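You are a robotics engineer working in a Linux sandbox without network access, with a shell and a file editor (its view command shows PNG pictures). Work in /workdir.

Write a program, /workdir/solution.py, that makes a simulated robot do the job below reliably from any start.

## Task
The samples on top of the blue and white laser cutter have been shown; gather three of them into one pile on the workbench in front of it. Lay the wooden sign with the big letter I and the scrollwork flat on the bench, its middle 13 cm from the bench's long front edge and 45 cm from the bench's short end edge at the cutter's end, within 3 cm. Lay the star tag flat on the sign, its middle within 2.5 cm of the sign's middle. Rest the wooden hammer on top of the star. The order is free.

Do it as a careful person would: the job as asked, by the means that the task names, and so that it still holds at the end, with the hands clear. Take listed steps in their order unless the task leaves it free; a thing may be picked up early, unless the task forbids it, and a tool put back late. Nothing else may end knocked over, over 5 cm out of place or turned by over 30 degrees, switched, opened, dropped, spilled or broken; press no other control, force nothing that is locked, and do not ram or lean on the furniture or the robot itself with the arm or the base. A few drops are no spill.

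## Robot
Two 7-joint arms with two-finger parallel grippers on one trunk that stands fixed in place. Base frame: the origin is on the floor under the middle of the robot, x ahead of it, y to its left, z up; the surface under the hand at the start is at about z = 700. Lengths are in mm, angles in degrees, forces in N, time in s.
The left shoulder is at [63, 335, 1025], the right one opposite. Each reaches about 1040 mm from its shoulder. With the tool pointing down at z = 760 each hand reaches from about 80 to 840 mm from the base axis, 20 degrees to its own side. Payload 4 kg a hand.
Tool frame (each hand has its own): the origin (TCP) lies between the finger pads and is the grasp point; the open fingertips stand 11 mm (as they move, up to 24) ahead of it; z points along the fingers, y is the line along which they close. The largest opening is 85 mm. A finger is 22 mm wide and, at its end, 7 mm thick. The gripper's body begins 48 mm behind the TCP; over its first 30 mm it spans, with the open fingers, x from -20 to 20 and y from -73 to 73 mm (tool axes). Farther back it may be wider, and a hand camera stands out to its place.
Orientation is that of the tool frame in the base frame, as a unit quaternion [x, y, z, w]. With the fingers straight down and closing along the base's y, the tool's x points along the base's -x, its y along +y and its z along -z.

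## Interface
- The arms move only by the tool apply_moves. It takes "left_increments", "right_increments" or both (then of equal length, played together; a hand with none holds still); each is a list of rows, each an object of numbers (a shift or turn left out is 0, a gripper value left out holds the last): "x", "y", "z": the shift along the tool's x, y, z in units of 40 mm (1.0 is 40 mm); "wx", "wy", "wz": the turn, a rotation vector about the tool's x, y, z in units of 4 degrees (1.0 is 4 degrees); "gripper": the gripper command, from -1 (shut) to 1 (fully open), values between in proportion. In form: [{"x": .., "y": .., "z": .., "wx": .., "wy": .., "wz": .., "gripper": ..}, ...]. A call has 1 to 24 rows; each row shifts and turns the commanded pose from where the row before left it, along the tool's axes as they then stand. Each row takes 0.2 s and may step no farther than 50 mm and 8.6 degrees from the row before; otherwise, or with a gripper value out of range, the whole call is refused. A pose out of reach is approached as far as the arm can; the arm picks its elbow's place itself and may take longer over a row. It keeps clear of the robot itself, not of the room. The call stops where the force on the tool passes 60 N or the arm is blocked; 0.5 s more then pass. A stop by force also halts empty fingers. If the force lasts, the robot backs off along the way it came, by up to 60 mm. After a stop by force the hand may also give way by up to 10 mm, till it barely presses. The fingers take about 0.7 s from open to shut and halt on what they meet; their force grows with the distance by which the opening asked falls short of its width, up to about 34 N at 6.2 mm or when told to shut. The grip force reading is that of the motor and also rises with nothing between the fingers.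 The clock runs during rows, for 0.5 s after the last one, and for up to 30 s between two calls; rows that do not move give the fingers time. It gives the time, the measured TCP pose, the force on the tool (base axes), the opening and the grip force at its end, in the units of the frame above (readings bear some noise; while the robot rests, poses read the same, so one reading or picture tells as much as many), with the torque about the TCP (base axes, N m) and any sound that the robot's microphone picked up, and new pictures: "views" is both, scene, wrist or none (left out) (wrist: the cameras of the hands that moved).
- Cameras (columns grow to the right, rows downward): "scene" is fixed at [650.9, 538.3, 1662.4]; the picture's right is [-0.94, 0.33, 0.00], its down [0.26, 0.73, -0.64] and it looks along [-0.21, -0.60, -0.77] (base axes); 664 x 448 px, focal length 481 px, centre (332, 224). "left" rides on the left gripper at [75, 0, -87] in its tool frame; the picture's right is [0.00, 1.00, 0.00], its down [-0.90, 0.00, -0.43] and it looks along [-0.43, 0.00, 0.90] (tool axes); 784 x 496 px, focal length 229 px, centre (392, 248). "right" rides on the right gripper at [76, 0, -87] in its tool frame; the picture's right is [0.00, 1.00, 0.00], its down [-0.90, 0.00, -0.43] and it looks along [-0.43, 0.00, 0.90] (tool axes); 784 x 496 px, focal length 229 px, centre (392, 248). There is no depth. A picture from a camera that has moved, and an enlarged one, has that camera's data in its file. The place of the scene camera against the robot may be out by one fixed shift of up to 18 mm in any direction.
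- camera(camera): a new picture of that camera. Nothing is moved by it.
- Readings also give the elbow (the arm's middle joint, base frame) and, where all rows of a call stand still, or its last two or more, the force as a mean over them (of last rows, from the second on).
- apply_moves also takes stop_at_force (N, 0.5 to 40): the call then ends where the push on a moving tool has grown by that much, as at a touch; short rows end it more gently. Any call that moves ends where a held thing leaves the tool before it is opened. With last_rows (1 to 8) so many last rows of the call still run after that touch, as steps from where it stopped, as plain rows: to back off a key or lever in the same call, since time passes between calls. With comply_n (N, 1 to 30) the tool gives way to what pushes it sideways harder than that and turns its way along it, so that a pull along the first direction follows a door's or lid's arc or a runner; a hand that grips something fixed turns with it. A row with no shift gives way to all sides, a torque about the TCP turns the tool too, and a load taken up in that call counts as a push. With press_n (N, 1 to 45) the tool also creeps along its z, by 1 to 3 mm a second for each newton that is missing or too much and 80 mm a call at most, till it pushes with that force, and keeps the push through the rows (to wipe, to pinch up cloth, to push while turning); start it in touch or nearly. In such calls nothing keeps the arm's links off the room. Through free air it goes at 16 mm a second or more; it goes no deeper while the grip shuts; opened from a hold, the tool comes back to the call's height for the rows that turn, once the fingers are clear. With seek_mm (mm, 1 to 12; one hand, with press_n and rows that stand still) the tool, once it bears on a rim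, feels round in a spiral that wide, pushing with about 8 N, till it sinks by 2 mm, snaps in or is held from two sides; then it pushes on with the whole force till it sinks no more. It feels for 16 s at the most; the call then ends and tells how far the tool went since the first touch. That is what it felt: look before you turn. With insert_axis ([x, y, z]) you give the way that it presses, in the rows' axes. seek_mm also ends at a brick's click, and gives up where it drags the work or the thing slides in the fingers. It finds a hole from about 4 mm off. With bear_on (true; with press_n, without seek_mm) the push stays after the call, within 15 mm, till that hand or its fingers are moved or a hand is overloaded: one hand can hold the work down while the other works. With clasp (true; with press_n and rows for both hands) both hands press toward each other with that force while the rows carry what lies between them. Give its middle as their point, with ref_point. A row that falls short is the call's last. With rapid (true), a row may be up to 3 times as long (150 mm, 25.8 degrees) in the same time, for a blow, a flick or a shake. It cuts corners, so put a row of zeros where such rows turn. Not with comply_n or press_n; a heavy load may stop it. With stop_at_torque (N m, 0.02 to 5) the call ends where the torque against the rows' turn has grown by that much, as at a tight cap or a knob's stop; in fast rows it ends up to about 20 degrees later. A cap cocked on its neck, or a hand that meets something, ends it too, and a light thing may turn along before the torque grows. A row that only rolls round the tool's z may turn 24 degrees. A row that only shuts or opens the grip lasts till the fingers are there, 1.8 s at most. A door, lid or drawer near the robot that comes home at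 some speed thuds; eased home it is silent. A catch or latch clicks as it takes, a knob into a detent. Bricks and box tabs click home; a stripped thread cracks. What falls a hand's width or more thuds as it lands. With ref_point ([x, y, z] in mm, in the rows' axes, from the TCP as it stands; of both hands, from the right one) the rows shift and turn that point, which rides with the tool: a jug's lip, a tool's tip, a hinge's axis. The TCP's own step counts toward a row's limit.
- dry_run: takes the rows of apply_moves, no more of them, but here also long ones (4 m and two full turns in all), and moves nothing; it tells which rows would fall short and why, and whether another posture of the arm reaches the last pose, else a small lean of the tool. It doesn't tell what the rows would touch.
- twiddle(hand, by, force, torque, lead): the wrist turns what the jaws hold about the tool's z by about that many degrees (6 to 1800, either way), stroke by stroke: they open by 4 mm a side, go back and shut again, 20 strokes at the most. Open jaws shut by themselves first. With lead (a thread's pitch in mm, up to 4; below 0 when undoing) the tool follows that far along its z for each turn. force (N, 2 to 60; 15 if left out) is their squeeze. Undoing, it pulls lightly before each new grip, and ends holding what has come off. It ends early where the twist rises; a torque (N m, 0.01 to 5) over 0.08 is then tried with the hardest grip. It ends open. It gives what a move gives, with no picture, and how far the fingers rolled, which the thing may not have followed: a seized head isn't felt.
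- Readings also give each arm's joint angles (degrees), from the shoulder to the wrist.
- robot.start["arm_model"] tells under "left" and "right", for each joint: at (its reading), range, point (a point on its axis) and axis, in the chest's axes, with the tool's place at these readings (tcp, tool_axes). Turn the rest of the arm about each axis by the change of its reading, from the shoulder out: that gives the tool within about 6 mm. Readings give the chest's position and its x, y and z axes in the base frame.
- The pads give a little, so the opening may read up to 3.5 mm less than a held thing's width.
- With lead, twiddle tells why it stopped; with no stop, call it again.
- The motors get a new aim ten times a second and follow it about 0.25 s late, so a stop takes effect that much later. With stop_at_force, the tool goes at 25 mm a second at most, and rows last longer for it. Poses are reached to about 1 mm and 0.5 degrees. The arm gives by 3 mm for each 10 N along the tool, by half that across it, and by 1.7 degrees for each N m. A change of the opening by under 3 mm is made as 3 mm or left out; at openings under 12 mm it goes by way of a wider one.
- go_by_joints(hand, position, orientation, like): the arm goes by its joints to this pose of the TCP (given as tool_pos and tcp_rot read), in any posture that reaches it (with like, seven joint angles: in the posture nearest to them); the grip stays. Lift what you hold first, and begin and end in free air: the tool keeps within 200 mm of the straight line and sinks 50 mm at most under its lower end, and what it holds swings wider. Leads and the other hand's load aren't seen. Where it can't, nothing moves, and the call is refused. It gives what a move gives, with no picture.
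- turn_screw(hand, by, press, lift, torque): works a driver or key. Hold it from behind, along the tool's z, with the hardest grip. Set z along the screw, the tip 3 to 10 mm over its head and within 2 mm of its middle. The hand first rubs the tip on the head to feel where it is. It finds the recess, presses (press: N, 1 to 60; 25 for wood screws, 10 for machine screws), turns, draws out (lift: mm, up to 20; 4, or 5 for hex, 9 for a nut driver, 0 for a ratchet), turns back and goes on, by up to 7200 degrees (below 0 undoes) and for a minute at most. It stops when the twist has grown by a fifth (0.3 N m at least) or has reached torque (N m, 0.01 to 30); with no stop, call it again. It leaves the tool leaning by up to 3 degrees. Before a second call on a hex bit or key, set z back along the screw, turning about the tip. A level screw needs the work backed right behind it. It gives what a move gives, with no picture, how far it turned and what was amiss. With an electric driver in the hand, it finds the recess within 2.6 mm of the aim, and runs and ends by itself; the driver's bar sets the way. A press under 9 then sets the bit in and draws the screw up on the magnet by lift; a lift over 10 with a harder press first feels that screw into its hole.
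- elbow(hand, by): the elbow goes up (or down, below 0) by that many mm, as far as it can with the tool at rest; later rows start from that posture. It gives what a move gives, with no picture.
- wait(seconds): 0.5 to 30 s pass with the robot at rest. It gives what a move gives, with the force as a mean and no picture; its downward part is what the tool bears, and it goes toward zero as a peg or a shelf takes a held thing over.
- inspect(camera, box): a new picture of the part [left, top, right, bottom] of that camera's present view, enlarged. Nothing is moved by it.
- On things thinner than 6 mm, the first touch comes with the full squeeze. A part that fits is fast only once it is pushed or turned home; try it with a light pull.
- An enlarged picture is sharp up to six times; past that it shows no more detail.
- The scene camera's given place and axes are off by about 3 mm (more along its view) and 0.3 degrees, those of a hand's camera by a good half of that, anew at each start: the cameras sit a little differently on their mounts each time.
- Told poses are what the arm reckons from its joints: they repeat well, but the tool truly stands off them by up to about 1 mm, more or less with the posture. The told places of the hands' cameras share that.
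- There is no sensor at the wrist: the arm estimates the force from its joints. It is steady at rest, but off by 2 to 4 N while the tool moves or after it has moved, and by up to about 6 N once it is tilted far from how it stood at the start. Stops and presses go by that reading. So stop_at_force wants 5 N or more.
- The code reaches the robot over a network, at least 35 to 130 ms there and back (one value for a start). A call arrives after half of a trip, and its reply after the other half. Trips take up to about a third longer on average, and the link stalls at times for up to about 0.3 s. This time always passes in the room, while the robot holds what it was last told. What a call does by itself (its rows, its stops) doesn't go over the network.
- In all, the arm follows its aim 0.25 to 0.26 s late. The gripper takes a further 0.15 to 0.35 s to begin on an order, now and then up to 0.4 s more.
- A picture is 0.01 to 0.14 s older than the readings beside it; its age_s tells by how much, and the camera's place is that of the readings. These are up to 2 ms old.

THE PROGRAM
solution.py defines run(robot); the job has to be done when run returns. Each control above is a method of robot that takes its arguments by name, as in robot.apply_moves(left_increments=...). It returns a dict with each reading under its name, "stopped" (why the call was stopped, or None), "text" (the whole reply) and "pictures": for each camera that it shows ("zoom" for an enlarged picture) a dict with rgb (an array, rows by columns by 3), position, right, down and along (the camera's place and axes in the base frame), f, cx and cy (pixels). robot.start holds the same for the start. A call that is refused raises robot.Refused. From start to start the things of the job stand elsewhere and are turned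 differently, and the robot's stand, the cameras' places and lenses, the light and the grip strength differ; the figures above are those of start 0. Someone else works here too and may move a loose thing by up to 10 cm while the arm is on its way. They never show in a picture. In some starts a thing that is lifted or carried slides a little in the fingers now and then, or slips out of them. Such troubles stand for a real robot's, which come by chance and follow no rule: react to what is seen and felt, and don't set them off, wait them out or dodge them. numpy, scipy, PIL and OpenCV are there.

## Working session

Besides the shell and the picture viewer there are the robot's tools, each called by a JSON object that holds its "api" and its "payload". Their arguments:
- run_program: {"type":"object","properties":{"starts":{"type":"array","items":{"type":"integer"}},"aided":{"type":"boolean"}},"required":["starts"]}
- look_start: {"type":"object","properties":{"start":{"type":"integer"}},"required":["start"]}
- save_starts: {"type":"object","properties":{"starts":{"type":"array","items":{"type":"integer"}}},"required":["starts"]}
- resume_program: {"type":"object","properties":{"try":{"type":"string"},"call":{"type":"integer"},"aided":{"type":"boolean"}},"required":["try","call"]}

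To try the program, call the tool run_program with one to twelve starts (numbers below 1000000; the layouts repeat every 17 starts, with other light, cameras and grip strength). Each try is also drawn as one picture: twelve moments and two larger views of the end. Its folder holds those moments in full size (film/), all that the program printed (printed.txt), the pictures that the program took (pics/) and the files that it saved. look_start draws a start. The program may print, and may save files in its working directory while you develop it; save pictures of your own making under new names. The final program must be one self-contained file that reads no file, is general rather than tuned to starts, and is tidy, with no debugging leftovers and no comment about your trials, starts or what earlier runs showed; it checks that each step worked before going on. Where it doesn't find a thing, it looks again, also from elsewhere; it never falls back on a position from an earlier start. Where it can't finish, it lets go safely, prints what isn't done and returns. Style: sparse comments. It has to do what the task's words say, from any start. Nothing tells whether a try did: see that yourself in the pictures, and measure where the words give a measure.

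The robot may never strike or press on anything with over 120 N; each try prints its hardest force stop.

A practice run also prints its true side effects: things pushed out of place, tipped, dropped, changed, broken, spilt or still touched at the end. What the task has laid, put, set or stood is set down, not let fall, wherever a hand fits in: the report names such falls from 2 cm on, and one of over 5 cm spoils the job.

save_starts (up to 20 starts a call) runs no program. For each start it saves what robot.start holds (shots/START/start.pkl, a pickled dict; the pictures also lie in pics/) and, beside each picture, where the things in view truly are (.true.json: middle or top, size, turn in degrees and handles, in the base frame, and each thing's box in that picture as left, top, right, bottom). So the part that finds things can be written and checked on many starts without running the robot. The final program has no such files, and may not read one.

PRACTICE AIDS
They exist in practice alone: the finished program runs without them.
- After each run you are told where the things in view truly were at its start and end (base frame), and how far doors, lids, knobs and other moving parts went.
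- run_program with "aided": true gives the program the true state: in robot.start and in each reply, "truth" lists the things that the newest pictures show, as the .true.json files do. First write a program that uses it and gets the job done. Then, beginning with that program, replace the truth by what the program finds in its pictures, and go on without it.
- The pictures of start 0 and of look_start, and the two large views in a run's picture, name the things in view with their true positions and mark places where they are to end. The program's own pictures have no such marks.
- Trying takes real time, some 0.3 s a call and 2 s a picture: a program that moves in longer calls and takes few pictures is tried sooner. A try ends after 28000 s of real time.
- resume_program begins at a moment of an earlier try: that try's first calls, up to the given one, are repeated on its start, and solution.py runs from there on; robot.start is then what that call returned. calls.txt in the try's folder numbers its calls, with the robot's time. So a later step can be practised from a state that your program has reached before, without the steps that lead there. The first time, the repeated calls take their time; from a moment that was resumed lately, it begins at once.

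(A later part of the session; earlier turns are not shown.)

```bash
cd /workdir && cat dev/see.py && cat dev/wrap.py && cat dev/mk.sh
```

```text
"""Pile the monogram sign, the star tag and the wooden hammer on the bench before the laser cutter.

Lengths are in mm and angles in degrees, in the robot's base frame.
"""
from collections import Counter
from dataclasses import dataclass, replace
from itertools import product

import cv2
import numpy as np
from scipy import fft
from scipy.spatial.transform import Rotation

FROM_FRONT_EDGE, FROM_END_EDGE = 130.0, 450.0
NOMINAL_BENCH_Z = 700.0
CUTTER_HEIGHT = 250.0
UP = np.array([0.0, 0.0, 1.0])


class Unfinished(Exception):
    """The job cannot be carried on."""


def heading(angle):
    return np.array([np.cos(np.radians(angle)), np.sin(np.radians(angle)), 0.0])


def azimuth(vector):
    return np.degrees(np.arctan2(vector[1], vector[0]))


def about_z(angle):
    return np.column_stack([heading(angle), heading(angle + 90), UP])


def wrap(angle, period=360):
    return (angle + period / 2) % period - period / 2


def apart(a, b):
    return float(np.hypot(a[0] - b[0], a[1] - b[1]))


def at_height(point, z):
    return np.array([point[0], point[1], z])


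# ---------------------------------------------------------------- shapes

class Shape:
    """The top face of a flat thing: points on its rim with their normals, and points inside it."""

    SCALE, HALF = 4, 125

    def __init__(self, name, thickness, polygons, strokes=(), period=360, two_faced=True):
        self.name, self.thickness, self.period = name, thickness, period
        self.faces = (1, -1) if two_faced else (1,)
        mask = np.zeros((2 * self.HALF * self.SCALE,) * 2, np.uint8)
        for polygon in polygons:
            cv2.fillPoly(mask, [self.cells(np.reshape(polygon, (-1, 2)))], 1)
        for width, *line in strokes:
            cv2.polylines(mask, [self.cells(np.reshape(line, (-1, 2)))], False, 1,
                          round(width * self.SCALE) - 1)
        contours = cv2.findContours(mask, cv2.RETR_LIST, cv2.CHAIN_APPROX_NONE)[0]
        rim = np.vstack([c[::2 * self.SCALE, 0] for c in contours if len(c) > 10 * self.SCALE])
        slope_v, slope_u = np.gradient(cv2.GaussianBlur(mask.astype(np.float32), (0, 0), 2.5))
        normals = -np.dstack([slope_u, slope_v])[rim[:, 1], rim[:, 0]]
        normals /= np.linalg.norm(normals, axis=1, keepdims=True) + 1e-9
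        core = np.argwhere(cv2.distanceTransform(mask, cv2.DIST_L2, 3) > 4 * self.SCALE)[::97, ::-1]
        self.rim, self.core = (np.pad(p / self.SCALE - self.HALF, ((0, 0), (0, 1))) for p in (rim, core))
        self.normals = np.pad(normals, ((0, 0), (0, 1)))
        self.gap = cv2.distanceTransform(1 - mask, cv2.DIST_L2, 3) / self.SCALE
        self.radius = np.linalg.norm(self.rim, axis=1).max()

    def cells(self, points):
        return np.round((points + self.HALF) * self.SCALE).astype(np.int32)

    def gap_to(self, points):
        cells = np.clip(self.cells(points[..., :2]), 0, len(self.gap) - 1)
        return self.gap[cells[..., 1], cells[..., 0]]


def make_sign():
    """Origin in the sign's middle, the first axis toward the top of the I."""
    half_stem = [(6, 10.5), (57, 10.5), (63, 11), (68, 14), (71.5, 20.5), (73.3, 32.5), (77, 32.5)]
    top = [(u, 1 + v) for u, v in half_stem] + [(u, 1 - v) for u, v in half_stem[::-1]]
    foot = [(min(-u, -30), v) for u, v in top]
    bars = [[(u - 1.7, -100.5), (u + 1.7, -100.5), (u + 1.7, 100.5), (u - 1.7, 100.5)] for u in (4.1, -29.8)]
    letters = [
        (3.2, 2, 83.5, -28, 83.5), (2.4, -28, 74, 2, 71), (3, 2, 71, -27, 59), (2.3, -27, 59, 2, 46.5),
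        (3.2, 2, 46.5, -28, 44.5), (2.3, -28, 35, 2, 23.5), (3.2, 2, 23.5, -28, 12), (2, -16, 30, -16, 16.5),
        (2.8, 1, -10, -2, -3, -8, 1, -13, 2, -18, 1, -24, -3, -27, -10), (2.6, -14, -23.3, -26, -23.3),
        (3.2, 2, -33.5, -28, -33.5), (2.2, 2, -42.8, -28, -42.8), (3.2, 2, -43, -27, -66),
        (2.2, 2, -66.3, -28, -66.3), (3.2, 2, -75.3, -28, -75.3), (2.2, -11.7, -76, -11.7, -88)]
    scrolls = [
        (1.7, 7, -31, 14, -24, 23.5, -21, 34.5, -21.5, 43.5, -27, 47.5, -35, 49.5, -44, 47.5, -55,
         41, -65, 31.5, -72, 21.5, -74, 12.5, -71),
        (2.3, 46, -33.5, 26.5, -48, 17.5, -57, 12, -69, 6, -80.5),
        (2.2, 26, -48, 25.5, -40, 21.5, -34, 15.5, -32.5, 10.5, -35, 9.5, -40),
        (2.8, 35, -62.5, 28.5, -60, 21.5, -60, 15.5, -63),
        (1.4, 13.5, -69, 23.5, -66.5, 31.5, -69, 35, -76, 32.5, -82.5, 26.5, -85.5, 21, -83.5),
        (1.4, 7, -86.5, 12.5, -83.5, 18.5, -84.5, 21, -89.5),
        (1.8, 39, 11.5, 41.5, 18.5, 42.5, 25, 39.5, 34, 32.5, 41, 22.5, 45, 13.5, 44, 6, 38),
        (2.6, 21.5, 11.5, 24.5, 23.5, 33.5, 40, 39, 53, 40.5, 64, 38.5, 73, 32.5, 79.5, 24.5, 83,
         14.5, 82, 8, 75),
        (1.5, 23.5, 24, 20.5, 30, 13.5, 33, 7.5, 30),
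        (2.3, 21.5, 77.5, 13.5, 73, 11.5, 65, 15.5, 58.5), (6, 17, 58, 24, 57.5),
        (8.2, 14.3, -41.8, 14.3, -41.8), (8.4, 14.6, -91.6, 14.6, -91.6), (4.8, 24.5, -78, 24.5, -78),
        (7.6, 11.4, 24.7, 11.4, 24.7), (7.6, 27.2, 68.5, 27.2, 68.5), (6.4, 12.9, 92.6, 12.9, 92.6)]
    mirrored = [(width, *(np.reshape(line, (-1, 2)) * (-1, 1) - (25.5, 0)).ravel())
                for width, *line in scrolls]
    return Shape("sign", 3, [top, foot, *bars], letters + scrolls + mirrored)


SIGN = make_sign()
STAR = Shape("star", 3, [[heading(36 * k)[:2] * (41.8 if k % 2 else 81.0) for k in range(10)]],
             period=72, two_faced=False)
HAMMER = Shape("hammer", 16, [
    [(66, -11.5), (-85, -11.5), (-91.5, -9), (-95, -3), (-95, 3), (-91.5, 9), (-85, 11.5), (66, 11.5)],
    [(71, 40.5), (78, 42.3), (86, 43), (93, 41.5), (93, 22), (95.7, 9), (96, 1), (93.3, -9), (87.3, -26),
     (80.7, -49.5), (74.5, -50.5), (70.5, -29), (67.5, -15), (65, -6), (65, 6), (67, 19)]])
PILE = (SIGN, STAR, HAMMER)


@dataclass
class Sighting:
    """Where a thing's top face is; its axes are left-handed if it lies upside down."""
    shape: Shape
    middle: np.ndarray
    axes: np.ndarray
    quality: float = 0.0
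    shown: float = 0.0
    view: "View" = None
    colour: np.ndarray = None

    @property
    def yaw(self):
        return azimuth(self.axes[:, 0])

    @property
    def base(self):
        return self.middle[2] - self.shape.thickness

    def place_of(self, local):
        return self.middle + np.asarray(local) @ self.axes.T

    def gap_to(self, points):
        return self.shape.gap_to((points - self.middle) @ self.axes)


# ---------------------------------------------------------------- pictures

# Half of the open gripper's outline in its own camera's picture, in pixels from the centre.
GRIPPER_OUTLINE = np.array([(0, 144), (58, 144), (86, 160), (96, 137), (88, 102), (68, 72), (68, 22),
                            (108, 22), (146, 72), (156, 90), (228, 100), (400, 242), (400, 260), (0, 260)])


class View:
    """A hand camera's picture, taken with open jaws."""

    def __init__(self, picture, mount_error=(0, 0, 0)):
        self.rgb = np.asarray(picture["rgb"], np.float32)
        self.axes = np.column_stack([picture[key] for key in ("right", "down", "along")])
        self.eye = np.asarray(picture["position"], float) + self.axes @ mount_error
        self.f, self.centre = picture["f"], np.array([picture["cx"], picture["cy"]]) - 0.5
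        self.clear = np.ones(self.rgb.shape[:2], np.float32)
        for side in (1, -1):
            outline = GRIPPER_OUTLINE * (side, 1) * self.f / 229 + self.centre
            cv2.fillPoly(self.clear, [outline.astype(np.int32)], 0)

    def project(self, points):
        local = (points - self.eye) @ self.axes
        return self.centre + self.f * local[..., :2] / np.maximum(local[..., 2:], 1)

    def sample(self, image, points):
        pixels = self.project(points).astype(np.float32)
        values = cv2.remap(image, pixels.reshape(len(pixels), -1, 2), None, cv2.INTER_LINEAR)
        return values.reshape(points.shape[:-1] + image.shape[2:])

    def colours(self, points):
        return self.sample(self.rgb, points)

    def shows(self, points):
        return self.sample(self.clear, points) > 0.99


def plane_grid(low, high, z, step):
    x, y = np.meshgrid(np.arange(low[0], high[0], step), np.arange(low[1], high[1], step), indexing="ij")
    return np.dstack([x, y, np.full(x.shape, float(z))])


def edge_field(view, grid, step):
    """Edge directions on a plane, as complex numbers of twice the angle and of size up to one."""
    image = cv2.GaussianBlur(np.log(view.colours(grid) + 40), (0, 0), 0.7)
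    along_x, along_y = np.gradient(image, step, axis=(0, 1))
    slope = along_x + 1j * along_y
    square, power = (slope ** 2).sum(2), (np.abs(slope) ** 2).sum(2)
    shown = cv2.erode(view.shows(grid).astype(np.uint8), np.ones((5, 5), np.uint8))
    field = square / (power + 0.06 ** 2) * shown
    return cv2.GaussianBlur(field.real, (0, 0), 1.5 / step) + 1j * cv2.GaussianBlur(field.imag, (0, 0), 1.5 / step)


def rough_matches(view, shape, centre, z, reach, count=4):
    """The likeliest poses of a shape on the plane z, within reach of centre."""
    step = 2.0
    span = np.broadcast_to(reach, 2) + shape.radius
    grid = plane_grid(centre[:2] - span, centre[:2] + span, z, step)
    size = [fft.next_fast_len(n) for n in grid.shape[:2]]
    spectrum = fft.fft2(edge_field(view, grid, step).astype(np.complex64), size)
    border = int(shape.radius / step)
    inner = np.s_[border:grid.shape[0] - border, border:grid.shape[1] - border]
    peaks = []
    for face in shape.faces:
        for yaw in range(0, shape.period, 3):
            axes = about_z(yaw) * (1, face, 1)
            cells = np.round(shape.rim @ axes.T / step).astype(int)
            kernel = np.zeros(size, np.complex64)
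            np.add.at(kernel, (cells[:, 0], cells[:, 1]), (shape.normals @ axes.T @ (1, 1j, 0)) ** 2)
            score = fft.ifft2(spectrum * fft.fft2(kernel).conj()).real[inner] / len(cells)
            best = np.unravel_index(score.argmax(), score.shape)
            peaks.append(Sighting(shape, grid[inner][best], axes, float(score[best])))
    distinct = []
    for peak in sorted(peaks, key=lambda p: -p.quality):
        if len(distinct) < count and all(
                np.abs(peak.place_of((50, 50, 0)) - other.place_of((50, 50, 0))).max() > 12 for other in distinct):
            distinct.append(peak)
    return distinct


def fit_rim(view, rim, normals, tangents, colour, slack, ranges):
    """Move a rim onto the edges where its colour ends.

    slack is how far it may be off: three shifts, three turns about its middle and an even swelling.
    Gives these seven and the share of the rim that then lies on an edge.
    """
    pivot, slack = rim.mean(0), np.asarray(slack, float)

    def moved(x, offsets=0.0):
        points = rim + normals * (x[6] + offsets)
        return pivot + x[:3] + (points - pivot) @ Rotation.from_rotvec(x[3:6], degrees=True).as_matrix().T

    pixel = np.median((rim - view.eye) @ view.axes[:, 2]) / view.f
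    across = (view.project(rim + tangents) - view.project(rim))[:, ::-1] * (1, -1)
    across *= pixel / np.linalg.norm(across, axis=1, keepdims=True)
    x = np.zeros(7)
    for reach in ranges:
        offsets = np.linspace(-reach, reach, 25)
        inside, outside = (
            np.linalg.norm(view.colours(moved(x, (offsets + side)[:, None, None])) - colour, axis=2)
            for side in (-0.8 * pixel, 0.8 * pixel))
        rise = outside - inside - 0.2 * inside
        best = (rise * (1 - 0.3 * (offsets[:, None] / reach) ** 2)).argmax(0)
        on_edge = (rise.max(0) > 0.05 * np.linalg.norm(colour)) & (best > 0) & (best < len(offsets) - 1)
        edge = view.project(moved(x, offsets[best, None]))

        def misses(x):
            return ((view.project(moved(x)) - edge) * across).sum(1)

        for _ in range(3):
            miss = misses(x)
            jacobian = np.column_stack([(misses(x + 0.01 * d) - miss) / 0.01 for d in np.diag(slack)])
            weight = on_edge / (1 + (3 * miss / reach) ** 2) ** 2 * 60 / len(rim)
            weighted = jacobian.T * weight
            x = x - slack * np.linalg.solve(weighted @ jacobian + np.eye(7), weighted @ miss + x / slack)
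    return x, float(np.mean(on_edge & (np.abs(misses(x)) < 0.35 + 0.4 * pixel)))


def refine(view, guess, covers=()):
    """Fit a rough pose to the picture, leaving out what the fingers and the covering things hide."""
    shape = guess.shape

    def uncovered(points):
        free = np.ones(len(points), bool)
        for cover in covers:
            free &= cover.gap_to(points) > 3 + 0.6 * cover.shape.thickness
        return free

    rim, core = guess.place_of(shape.rim), guess.place_of(shape.core)
    free = uncovered(rim)
    shown, core = free & view.shows(rim), core[view.shows(core)]
    if shown.mean() < 0.15 or len(core) < 5:
        return replace(guess, quality=0.0)
    rim, normals, pivot = rim[shown], shape.normals[shown] @ guess.axes.T, rim[shown].mean(0)
    colour = np.median(view.colours(core), axis=0)
    x, on_edge = fit_rim(view, rim, normals, np.cross(UP, normals), colour,
                         (10, 10, 1.5, 1, 1, 5, 1), (4, 3, 2, 2, 2))
    turn = Rotation.from_rotvec(x[3:6], degrees=True).as_matrix()
    middle, core = (pivot + x[:3] + (points - pivot) @ turn.T for points in (guess.middle, core))
    solid = np.mean(like(view.colours(core), colour) | ~uncovered(core))
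    wooden = colour[0] > 0.9 * colour[1] and colour[2] < 0.85 * colour[0]
    return Sighting(shape, middle, turn @ guess.axes, on_edge * solid ** 3 * wooden,
                    shown.sum() / free.sum(), view, colour)


def like(colours, colour):
    """Which colours are this one, in light or in shade."""
    light = colours @ colour / (colour @ colour + 1)
    tint = np.linalg.norm(colours - light[..., None] * colour, axis=-1)
    return (light > 0.4) & (tint < 0.13 * np.linalg.norm(colours, axis=-1))


def detect(view, shape, centre, level, reach, covers=()):
    """The best fit of a thing that lies on the given level near centre."""
    guesses = rough_matches(view, shape, np.asarray(centre), level + shape.thickness, reach)
    return max((refine(view, guess, covers) for guess in guesses), key=lambda seen: seen.quality * seen.shown)


def mount_error(picture, tcp, axes):
    """How far a hand camera sits off its given place, in its own axes, judged by the open fingertips."""
    view = View(picture)
    tip = [(x, 42.6, 11.0, 0, 0, 1, 1, 0, 0) for x in np.linspace(-7, 7, 15)]
    flank = [(-11.0, 42.6, z, -1, 0, 0, 0, 0, 1) for z in np.linspace(-18, 6, 20)]
    model = np.array(tip + flank).reshape(-1, 3, 3)
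    model = np.vstack([model, model * (1, -1, 1)]) @ axes.T
    pads = np.array([(x, y, z) for x in (-3, 0, 3) for y in (-42.6, 42.6) for z in (-10, -5, 0)])
    colour = np.median(view.colours(tcp + pads @ axes.T), axis=0)
    fits = [fit_rim(view, tcp + model[:, 0] + view.axes[:, 0] * shift, model[:, 1], model[:, 2], colour,
                    (5, 5, 5, 0.01, 0.01, 0.01, 0.01), (8, 6, 4, 3, 2)) + (shift,) for shift in (0, -3, 3)]
    x, quality, shift = max(fits, key=lambda fit: fit[1])
    return -(x[:3] @ view.axes + (shift, 0, 0)), quality


def surface_height(first, second, low, high, heights):
    """The height at which two views of the same flat region agree best."""
    def agreement(z):
        grid = plane_grid(low, high, z, 2.0)
        shown = first.shows(grid) & second.shows(grid)
        detail = []
        for view in (first, second):
            warmth = view.colours(grid) @ np.float32([1, 0, -1])
            detail.append((cv2.GaussianBlur(warmth, (0, 0), 1) - cv2.GaussianBlur(warmth, (0, 0), 5))[shown])
        return np.corrcoef(*detail)[0, 1]

    coarse = max(heights, key=agreement)
    return max(np.arange(coarse - 5, coarse + 5.1), key=agreement)


def fit_line(a, b):
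    """Slope, offset and share of inliers of b against a."""
    pairs = np.random.default_rng(0).integers(len(a), size=(200, 2))
    pairs = pairs[np.abs(a[pairs[:, 0]] - a[pairs[:, 1]]) > 30]
    inliers = max((np.abs(np.polyval(np.polyfit(a[pair], b[pair], 1), a) - b) < 3 for pair in pairs),
                  key=np.sum, default=np.zeros(len(a), bool))
    return (*np.polyfit(a[inliers], b[inliers], 1), inliers.mean()) if inliers.any() else (0, 0, 0)


@dataclass
class Bench:
    corner: np.ndarray
    inward: np.ndarray
    along: np.ndarray
    cutter_front: float = 0.0
    bare_depth: float = 0.0

    def point(self, depth, length):
        return self.corner + depth * self.inward + length * self.along

    def coordinates(self, points):
        return (points - self.corner) @ self.inward, (points - self.corner) @ self.along


def measure_bench(view, z):
    """The bench's front corner at the cutter's end and the cutter's place, or None if not clearly seen."""
    step = 2.0
    grid = plane_grid(view.eye[:2] - (300, 800), view.eye[:2] + (450, 800), z, step)
    colours, shown = cv2.GaussianBlur(view.colours(grid), (0, 0), 0.8), view.shows(grid)
    red, green, blue = np.moveaxis(colours + 5, 2, 0)
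    warmth = (red - blue) / (red + blue)
    painted = shown & (warmth < -0.45) & (blue > 1.2 * green) & (blue > 50)
    painted = cv2.morphologyEx(painted.astype(np.uint8), cv2.MORPH_OPEN, np.ones((7, 7), np.uint8))
    warm = shown & (warmth > 0.3) & (red > 45)
    if painted.sum() < 2000 or warm.sum() < 2000:
        return None

    def largest(mask):
        _, labels, stats, _ = cv2.connectedComponentsWithStats(mask.astype(np.uint8), connectivity=4)
        return labels == 1 + stats[1:, cv2.CC_STAT_AREA].argmax()

    face = grid[largest(painted)]
    before = shown & (grid[..., 0] < face[:, 0].min() - 60)
    tone = np.percentile(warmth[before & warm], 60) if (before & warm).any() else 1
    wood = before & (warmth > 0.7 * tone) & (red > 45)
    wood = cv2.morphologyEx(wood.astype(np.uint8), cv2.MORPH_OPEN, np.ones((3, 3), np.uint8))
    if wood.sum() < 2000:
        return None
    wood = largest(wood)
    columns = np.flatnonzero(wood.sum(0) > 20)
    rows = np.flatnonzero(wood.sum(1) > 100)[5:]
    if len(columns) < 100 or len(rows) < 30:
        return None
    slope, offset, share = fit_line(grid[0, columns, 1], grid[wood[:, columns].argmax(0), columns, 0] - step / 2)
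    corners = []
    for side in (1, -1):
        ends = (wood.shape[1] - 1 - wood[rows, ::-1].argmax(1)) if side > 0 else wood[rows].argmax(1)
        last = grid[rows, ends] + (0, side * step / 2, 0)
        beyond = last + (0, side * 25, 0)
        end_slope, end_offset, end_share = fit_line(last[:, 0], last[:, 1])
        within = view.shows(beyond).mean() > 0.7 and np.abs(beyond[:, 1] - view.eye[1]).max() < 800
        if within and min(share, end_share) > 0.6 and abs(slope + end_slope) < 0.06:
            y = (end_offset + end_slope * offset) / (1 - slope * end_slope)
            corners.append((np.array([slope * y + offset, y, z]), side))
    if not corners:
        return None
    corner, side = min(corners, key=lambda c: apart(c[0], face.mean(0)))
    yaw = -np.degrees(np.arctan(slope))
    bench = Bench(corner, heading(yaw), heading(yaw - 90 * side))
    depth, length = bench.coordinates(grid[wood])
    near_goal = depth[np.abs(length - FROM_END_EDGE) < 200]
    return replace(bench, cutter_front=np.percentile(bench.coordinates(face)[0], 0.5) - 25,
                   bare_depth=np.percentile(near_goal, 99.5) if len(near_goal) else 0.0)


# ================================================================ practice logging (not part of the program)
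import json as _json, traceback as _tb
_S = dict(n=0, truth={}, t=0, log=[])
class _Proxy:
    def __init__(s, r):
        s._r = r; s.start = r.start; s.Refused = r.Refused; s._note('start', {}, r.start)
    def _note(s, name, k, rep):
        tr = rep.get('truth')
        if tr:
            for t in (tr['things'] if isinstance(tr, dict) else tr):
                for key in ('sign', 'star', 'hammer'):
                    if key in t['name'] and 'centre' in t: _S['truth'][key] = (t['centre'], t['yaw'], t['tilt'], _S['n'])
        _S['t'] = rep.get('t', _S['t'])
        if rep.get('pictures'): _S['log'].append(dict(n=_S['n'], cams=list(rep['pictures']), truth=dict(_S['truth'])))
        if name in ('apply_moves','go_by_joints','elbow'):
            h = 'left' if 'left_increments' in k or k.get('hand') == 'left' else 'right'
            _S.setdefault('tr', []).append('%d %.1f %s p%s q%s w%.1f g%.1f F%s %s' % (_S['n'], rep['t'], h[0], rep[h+'_tool_pos'], np.round(rep[h+'_joint angles']).astype(int), rep[h+'_gripper_width'], rep[h+'_grasp_force'], rep[h+'_wrist_force'], (rep['stopped'] or '')[:90]))
        if rep.get('stopped') and 'stop_at_force' not in k: _p('  STOP', rep['stopped'][:150])
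        if name == 'dry_run' and 'fall short' in rep['text']: _p('  dry:', rep['text'][:160].replace('\n', ' '))
    def __getattr__(s, name):
        f = getattr(s._r, name)
        def g(**k):
            _S['n'] += 1
            try: rep = f(**k)
            except s.Refused as e:
                _p('  REFUSED', name, str(e)[:200]); raise
            s._note(name, k, rep); return rep
        return g
_OUT = []
def _p(*a): _OUT.append(' '.join(map(str, ('%3d %5.1f' % (_S['n'], _S['t']), *a))))
def _d(s):
    if not s: return 'None'
    o = '%s %s yaw %.1f f%d q %.2f/%.2f' % (s.shape.name, s.middle.round(1), s.yaw, np.sign(np.linalg.det(s.axes)), s.quality, s.shown)
    t = _S['truth'].get(s.shape.name)
    return o + (' T %s %s %s' % t[:3] if t and t[3] == _S['n'] else '')
def _hs(h): return 'p %s w %.1f g %.1f F %s' % (h.pose.tcp.round(1), h.reading('gripper_width'), h.reading('grasp_force'), h.reading('wrist_force'))
_ORIG = {}
def _hook(cls, name, show):
    f = _ORIG[name] = getattr(cls, name)
    def g(*a, **k):
        r = f(*a, **k); _p(name, show(r, *a, **k)); return r
    setattr(cls, name, g)
_hook(Job, 'measure_room', lambda r, j: 'top %.1f goal %s front %.0f bare %.0f mounts %s' % (j.top, j.goal.round(1), j.bench.cutter_front, j.bench.bare_depth, [h.mount_error.round(1) for h in j.hands]))
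_hook(Job, 'look', lambda r, j, spot, *a, **k: '%s %s yaw %.0f lean %.0f' % (spot.round(), j.active.side, j.active.pose.yaw, j.active.pose.lean))
_hook(Job, 'search', lambda r, j, v, s: s.name + ': ' + _d(r))
_hook(Job, 'recognise', lambda r, j, v, e: _d(r) + (' d %s' % (r.middle - e.middle).round(1) if r else ' ' + e.shape.name))
_hook(Job, 'plan', lambda r, j, s, t: r and '%s %s turn %d lean %d roll %d pickyaw %.0f placeyaw %.0f target %s away %s' % (s.shape.name, r.hand.side, r.grip.turn, r.lean, r.roll, r.pick_pose(s).yaw, r.place_pose.yaw, r.target.middle.round(1), free_side(s).round(1)[:2]))
_hook(Job, 'pick', lambda r, j, p, s: '%s %s off %s' % (r, _hs(p.hand), (p.hand.pose.tcp - p.pick_pose(s).tcp).round(1)))
_hook(Job, 'carry', lambda r, j, p, *a: '%s %s' % (r, _hs(p.hand)))
_hook(Job, 'put_down', lambda r, j, p: '%s %s off %s' % (r, _hs(p.hand), (p.hand.pose.tcp - p.place_pose.tcp).round(1)))
_run = run
def run(robot):
    try: _run(_Proxy(robot))
    except Exception: _tb.print_exc(); print('CRASH', _tb.format_exc()[-600:])
    _json.dump(_S['log'], open('log.json', 'w')); open('events.txt', 'w').write('\n'.join(_OUT) + '\n'); open('trace.txt', 'w').write('\n'.join(_S.get('tr', [])))
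cd /workdir; cat dev/see.py dev/act.py dev/wrap.py > solution.py; python3 -c "import solution" && rm -rf __pycache__
```

```bash
cd /workdir && ls runs && cat runs/010_start17/trace.txt | cut -c1-150
```

```text
002_start0
003_start0
004_start3
005_start3
006_start20
006_start3
007_start3
008_start0
009_start0
009_start17
009_start34
010_start17
010_start18
010_start19
010_start22
011_start20
1 5.6 r p[342.8, -436.4, 1102.2] q[-28  -1  -6  97   0  84  47] w85.1 g0.1 F[2.5, -0.1, 0.1] 
2 7.0 r p[329.9, -480.4, 1098.3] q[-32   0  -2  97   0  83  30] w85.1 g0.1 F[-0.1, -0.5, -0.4] 
4 12.6 l p[613.7, 301.2, 1144.0] q[  8  21  19  67 -20  78  40] w85.1 g0.1 F[-0.2, -0.3, 0.2] 
5 13.6 l p[613.5, 302.2, 1143.3] q[  8  21  19  67 -19  78  40] w85.1 g0.1 F[-0.3, 0.1, -0.3] 
7 15.9 l p[614.4, 42.2, 1141.8] q[ 34  30  15  53 -10  78   8] w85.1 g0.0 F[-1.5, 0.6, -1.4] 
8 16.9 l p[613.5, 41.1, 1143.9] q[ 34  30  15  53 -10  78   8] w85.1 g0.1 F[-0.4, 0.1, -2.4] 
10 25.3 l p[697.5, 49.8, 1032.8] q[ 41  40  26  58  -8  62 -21] w85.1 g0.0 F[-1.1, 0.5, -1.4] 
11 27.0 l p[696.9, 48.6, 1003.6] q[ 41  41  26  62  -8  57 -22] w85.1 g0.1 F[-1.6, -0.6, -0.2] 
12 28.0 l p[697.9, 49.4, 1003.9] q[ 41  41  26  62  -8  57 -22] w85.1 g0.0 F[-2.0, -0.7, -0.4] 
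13 30.4 l p[698.0, 50.2, 1004.0] q[ 41  41  26  63  -8  56 -21] w40.0 g0.1 F[-1.3, 0.0, -0.8] 
14 31.6 l p[765.5, 49.1, 999.1] q[ 34  52  24  42 -10  66 -20] w40.0 g0.0 F[-0.4, 0.2, 0.1] 
15 32.8 l p[765.5, 48.2, 984.0] q[ 34  52  24  44 -10  64 -20] w40.0 g0.1 F[-0.3, 0.4, -1.0] 
16 33.6 l p[765.5, 49.1, 983.9] q[ 34  51  24  45 -11  63 -19] w40.0 g0.1 F[-0.4, 0.2, -1.0] 
17 35.9 l p[765.2, 48.5, 974.8] q[ 34  52  24  46 -10  61 -20] w40.0 g0.2 F[-2.5, 0.4, -0.9] stopped in row 8 (left hand): the force on the tool chang
18 36.7 l p[765.7, 48.6, 974.8] q[ 34  52  24  46 -10  61 -20] w40.0 g0.2 F[-2.3, 0.2, 0.5] 
19 38.6 l p[766.1, 49.5, 976.0] q[ 34  51  24  46 -10  61 -20] w28.1 g34.1 F[-0.7, 1.7, 1.6] 
20 39.6 l p[765.5, 56.2, 976.2] q[ 34  51  24  47 -10  61 -19] w28.1 g33.7 F[-1.7, 0.4, -0.6] 
21 41.3 l p[765.1, 53.8, 1022.4] q[ 33  51  24  39 -10  69 -20] w28.1 g33.9 F[-1.6, 0.0, -0.4] 
22 46.7 l p[405.6, 120.6, 773.2] q[ 74  42  34 127  10   9 -82] w28.1 g33.2 F[-1.3, 0.4, -0.8] 
23 47.7 l p[404.9, 119.7, 742.7] q[ 73  47  33 127   9   4 -83] w28.1 g33.6 F[-1.1, 0.7, -1.5] 
24 48.5 l p[405.3, 119.9, 740.5] q[ 73  47  33 127   8   4 -83] w28.1 g33.6 F[-1.2, 0.5, -1.3] 
25 50.6 l p[405.3, 119.8, 726.2] q[ 72  50  32 127   7   2 -83] w28.1 g33.4 F[-1.4, 0.4, 0.3] stopped in row 7 (left hand): the force on the tool chan
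26 51.4 l p[404.6, 120.9, 727.0] q[ 72  50  32 127   8   2 -83] w28.1 g34.4 F[-1.2, 0.2, 0.2] 
27 52.6 l p[404.7, 120.8, 727.1] q[ 72  50  32 127   8   2 -83] w40.3 g0.1 F[-1.3, 0.2, 0.3] 
28 53.8 l p[405.1, 120.0, 757.3] q[ 73  45  34 127   8   6 -82] w40.3 g0.1 F[-1.9, 1.0, -0.8] 
29 55.2 l p[404.7, 120.5, 756.9] q[ 73  45  34 127   8   6 -82] w85.1 g0.2 F[-1.8, 1.4, -0.3] 
31 59.7 l p[291.6, 30.4, 824.0] q[ 84  33  34 116 -12  38 -90] w85.1 g0.0 F[-1.6, 0.9, -0.8] 
32 60.7 l p[293.1, 30.3, 825.9] q[ 83  33  33 116 -13  38 -89] w85.1 g0.1 F[-1.1, 0.1, -0.4] 
33 65.9 l p[328.4, 480.0, 1100.0] q[ 87 -43  61  99  37 103 -24] w85.1 g0.0 F[-0.9, -0.7, -1.7] 
35 69.3 r p[634.7, -236.5, 1022.9] q[-18  33 -22  76 -17  62  74] w85.1 g0.1 F[0.4, 0.1, 3.0] 
36 71.1 r p[635.0, -239.4, 993.5] q[-19  34 -23  79 -18  58  76] w85.1 g0.0 F[0.4, 2.7, 1.2] 
37 72.1 r p[635.7, -238.0, 993.6] q[-19  35 -23  79 -18  58  76] w85.1 g0.0 F[-0.2, 2.2, 1.4] 
38 73.0 r p[635.7, -238.0, 993.6] q[-19  35 -23  79 -18  58  76] w85.1 g0.0 F[-0.1, 2.2, 1.4] 
39 73.8 r p[638.2, -236.1, 987.6] q[-19  35 -23  79 -18  57  76] w85.1 g0.0 F[1.5, 2.6, 1.0] 
40 75.0 r p[637.6, -235.8, 972.1] q[-19  36 -23  81 -18  54  76] w85.1 g0.0 F[0.3, 2.0, 1.1] 
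41 75.8 r p[638.3, -236.4, 971.9] q[-19  36 -23  81 -18  55  77] w85.1 g0.0 F[0.4, 2.5, 0.6] 
42 77.8 r p[638.8, -236.1, 964.8] q[-19  37 -23  81 -18  54  77] w85.1 g0.5 F[1.0, 2.1, 1.7] stopped in row 7 (right hand): the force on the tool chan
43 78.6 r p[638.9, -236.1, 964.7] q[-19  37 -23  81 -18  54  77] w85.1 g0.5 F[0.5, 1.9, 4.5] 
44 79.8 r p[638.4, -236.5, 966.3] q[-19  36 -23  81 -18  54  77] w81.8 g34.3 F[0.4, 0.2, 7.4] 
45 80.8 r p[633.4, -238.5, 966.2] q[-19  36 -23  82 -18  54  78] w81.8 g34.0 F[3.0, 1.5, 2.1] 
46 82.4 r p[632.5, -239.3, 1012.1] q[-19  33 -23  78 -18  60  74] w81.8 g34.4 F[0.9, 1.4, 0.3] 
47 88.6 r p[357.1, 82.3, 821.6] q[ 29  36 -23 121  -4  -3  31] w81.8 g34.1 F[-0.5, 1.5, 0.2] 
48 90.0 r p[356.5, 81.9, 736.4] q[ 32  49 -21 122  -2 -17  32] w81.8 g34.1 F[1.7, 1.4, -0.6] 
49 90.8 r p[356.9, 81.3, 733.8] q[ 32  50 -20 122  -2 -16  32] w81.8 g34.3 F[1.4, -0.2, -0.7] 
50 92.8 r p[357.6, 82.0, 719.3] q[ 32  52 -20 122  -2 -18  32] w81.8 g33.6 F[0.9, -0.2, 1.4] stopped in row 7 (right hand): the force on the tool chan
51 93.9 r p[357.4, 81.7, 719.3] q[ 32  52 -20 122  -1 -19  32] w81.8 g33.9 F[1.3, -0.2, 1.4] stopped in row 3 (right hand): the force on the tool chan
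52 95.1 r p[357.5, 81.7, 719.3] q[ 32  52 -20 122  -1 -19  32] w81.8 g33.6 F[1.2, -0.4, 0.6] stopped in row 3 (right hand): the force on the tool chan
53 95.9 r p[357.5, 81.5, 720.1] q[ 32  52 -20 122  -1 -18  32] w81.8 g33.8 F[0.8, -0.8, -0.1] 
54 97.9 r p[356.5, 81.1, 718.9] q[ 32  52 -20 122  -1 -19  32] w85.1 g0.1 F[1.9, 0.1, -0.1] 
55 99.1 r p[356.7, 80.6, 749.8] q[ 32  47 -20 123  -2 -14  31] w85.1 g0.0 F[1.4, -0.3, 0.2] 
56 99.9 r p[356.6, 80.8, 749.5] q[ 32  47 -20 122  -2 -14  31] w85.1 g0.0 F[1.3, -0.3, 0.3] 
58 104.2 r p[336.2, 2.2, 824.1] q[ 33  32 -19 116  13  26  15] w85.1 g0.0 F[0.9, 0.4, 0.4] 
59 105.2 r p[337.1, 1.3, 825.6] q[ 33  31 -19 116  13  25  16] w85.1 g0.1 F[0.8, 1.4, 0.5] 
60 111.0 r p[330.0, -479.5, 1099.1] q[-14  -1  16  98   0  83  29] w85.1 g0.1 F[0.8, 0.9, 1.4] 
62 114.3 l p[678.3, 219.1, 1042.3] q[170 -51 115  50  54  95 -62] w85.1 g0.1 F[-0.6, 1.7, -1.6] 
63 116.1 l p[678.4, 217.6, 1015.5] q[168 -51 115  56  55  90 -66] w85.1 g0.0 F[-2.1, 0.5, -0.6] 
64 117.1 l p[678.1, 218.0, 1013.3] q[168 -52 115  55  55  90 -64] w85.1 g0.0 F[-2.1, 0.4, 0.2] 
65 118.7 l p[678.1, 218.2, 1013.5] q[168 -52 115  55  55  90 -64] w50.3 g0.2 F[-2.1, -0.1, 0.3] 
66 119.8 l p[714.0, 235.5, 1009.6] q[170 -56 116  46  57  92 -58] w50.3 g0.0 F[-2.0, 1.6, -1.4] 
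67 121.5 l p[714.7, 237.9, 980.5] q[168 -57 116  50  58  89 -61] w50.3 g0.0 F[-1.4, 0.2, -1.6] 
68 122.3 l p[714.2, 236.2, 981.9] q[169 -57 116  50  58  89 -60] w50.3 g0.0 F[-1.6, 0.2, -0.9] 
69 124.5 l p[714.4, 236.9, 972.9] q[169 -58 116  50  58  89 -61] w50.3 g0.0 F[-2.0, 1.4, 0.8] stopped in row 8 (left hand): the force on the tool chan
70 125.5 l p[714.7, 236.0, 977.6] q[169 -57 116  50  58  89 -60] w50.3 g0.0 F[-2.2, 0.8, -0.4] 
71 126.7 l p[714.6, 236.3, 977.7] q[169 -57 116  50  58  89 -60] w23.3 g34.5 F[-2.0, 0.6, -0.1] 
72 127.5 l p[714.6, 235.9, 978.6] q[169 -57 116  49  58  90 -60] w23.3 g34.9 F[-2.1, 0.2, -1.1] 
73 129.3 l p[714.3, 237.4, 1020.8] q[171 -55 115  44  57  94 -58] w23.3 g35.2 F[-1.8, 0.9, -1.2] 
74 134.8 l p[368.0, 101.8, 801.6] q[ 176  -70   94  121   80   85 -151] w23.3 g35.3 F[-1.7, 1.3, -0.5] 
75 135.8 l p[369.5, 103.5, 787.0] q[ 175  -73   94  122   82   86 -153] w23.3 g34.7 F[-1.7, 0.5, -1.7] 
76 136.6 l p[370.2, 104.3, 777.6] q[ 176  -76   94  122   84   88 -154] w23.3 g35.3 F[-2.6, 0.0, -1.9] 
77 138.6 l p[369.9, 104.5, 761.0] q[ 175  -80   94  123   88   90 -155] w23.3 g35.5 F[-2.3, 1.1, -1.5] 
78 141.2 l p[369.3, 104.3, 736.3] q[ 175  -87   92  124   93   95 -155] w23.3 g35.0 F[-1.7, 0.5, -0.7] 
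79 142.0 l p[369.3, 104.3, 737.0] q[ 175  -87   92  124   93   95 -155] w23.3 g35.0 F[-1.3, 0.5, -1.4] 
80 143.2 l p[369.4, 104.3, 737.0] q[ 175  -87   92  124   93   95 -155] w50.0 g0.0 F[-1.4, 0.5, -0.8] 
81 144.4 l p[369.7, 104.8, 767.2] q[ 175  -83   89  123   88   96 -154] w50.0 g0.1 F[-1.1, 0.1, -1.1] 
82 145.8 l p[369.8, 104.7, 767.1] q[ 175  -83   89  123   88   96 -154] w85.1 g0.1 F[-1.2, 0.0, -1.3] 
85 151.4 l p[375.6, 162.6, 1017.3] q[148 -60  59 110  54  96 -25] w85.1 g0.1 F[-1.7, 0.3, -1.5] 
86 154.5 l p[376.3, 185.1, 824.6] q[147 -81  77 125  73  86  11] w85.1 g0.0 F[-0.5, 1.5, 0.0] 
87 155.5 l p[376.6, 183.8, 825.0] q[147 -81  77 125  73  86  11] w85.1 g0.1 F[0.2, 0.6, -0.1] 
88 161.2 l p[328.5, 480.0, 1099.5] q[ 87 -43  61  99  38 103 -25] w85.1 g0.1 F[-2.3, 0.8, -1.4] 
```

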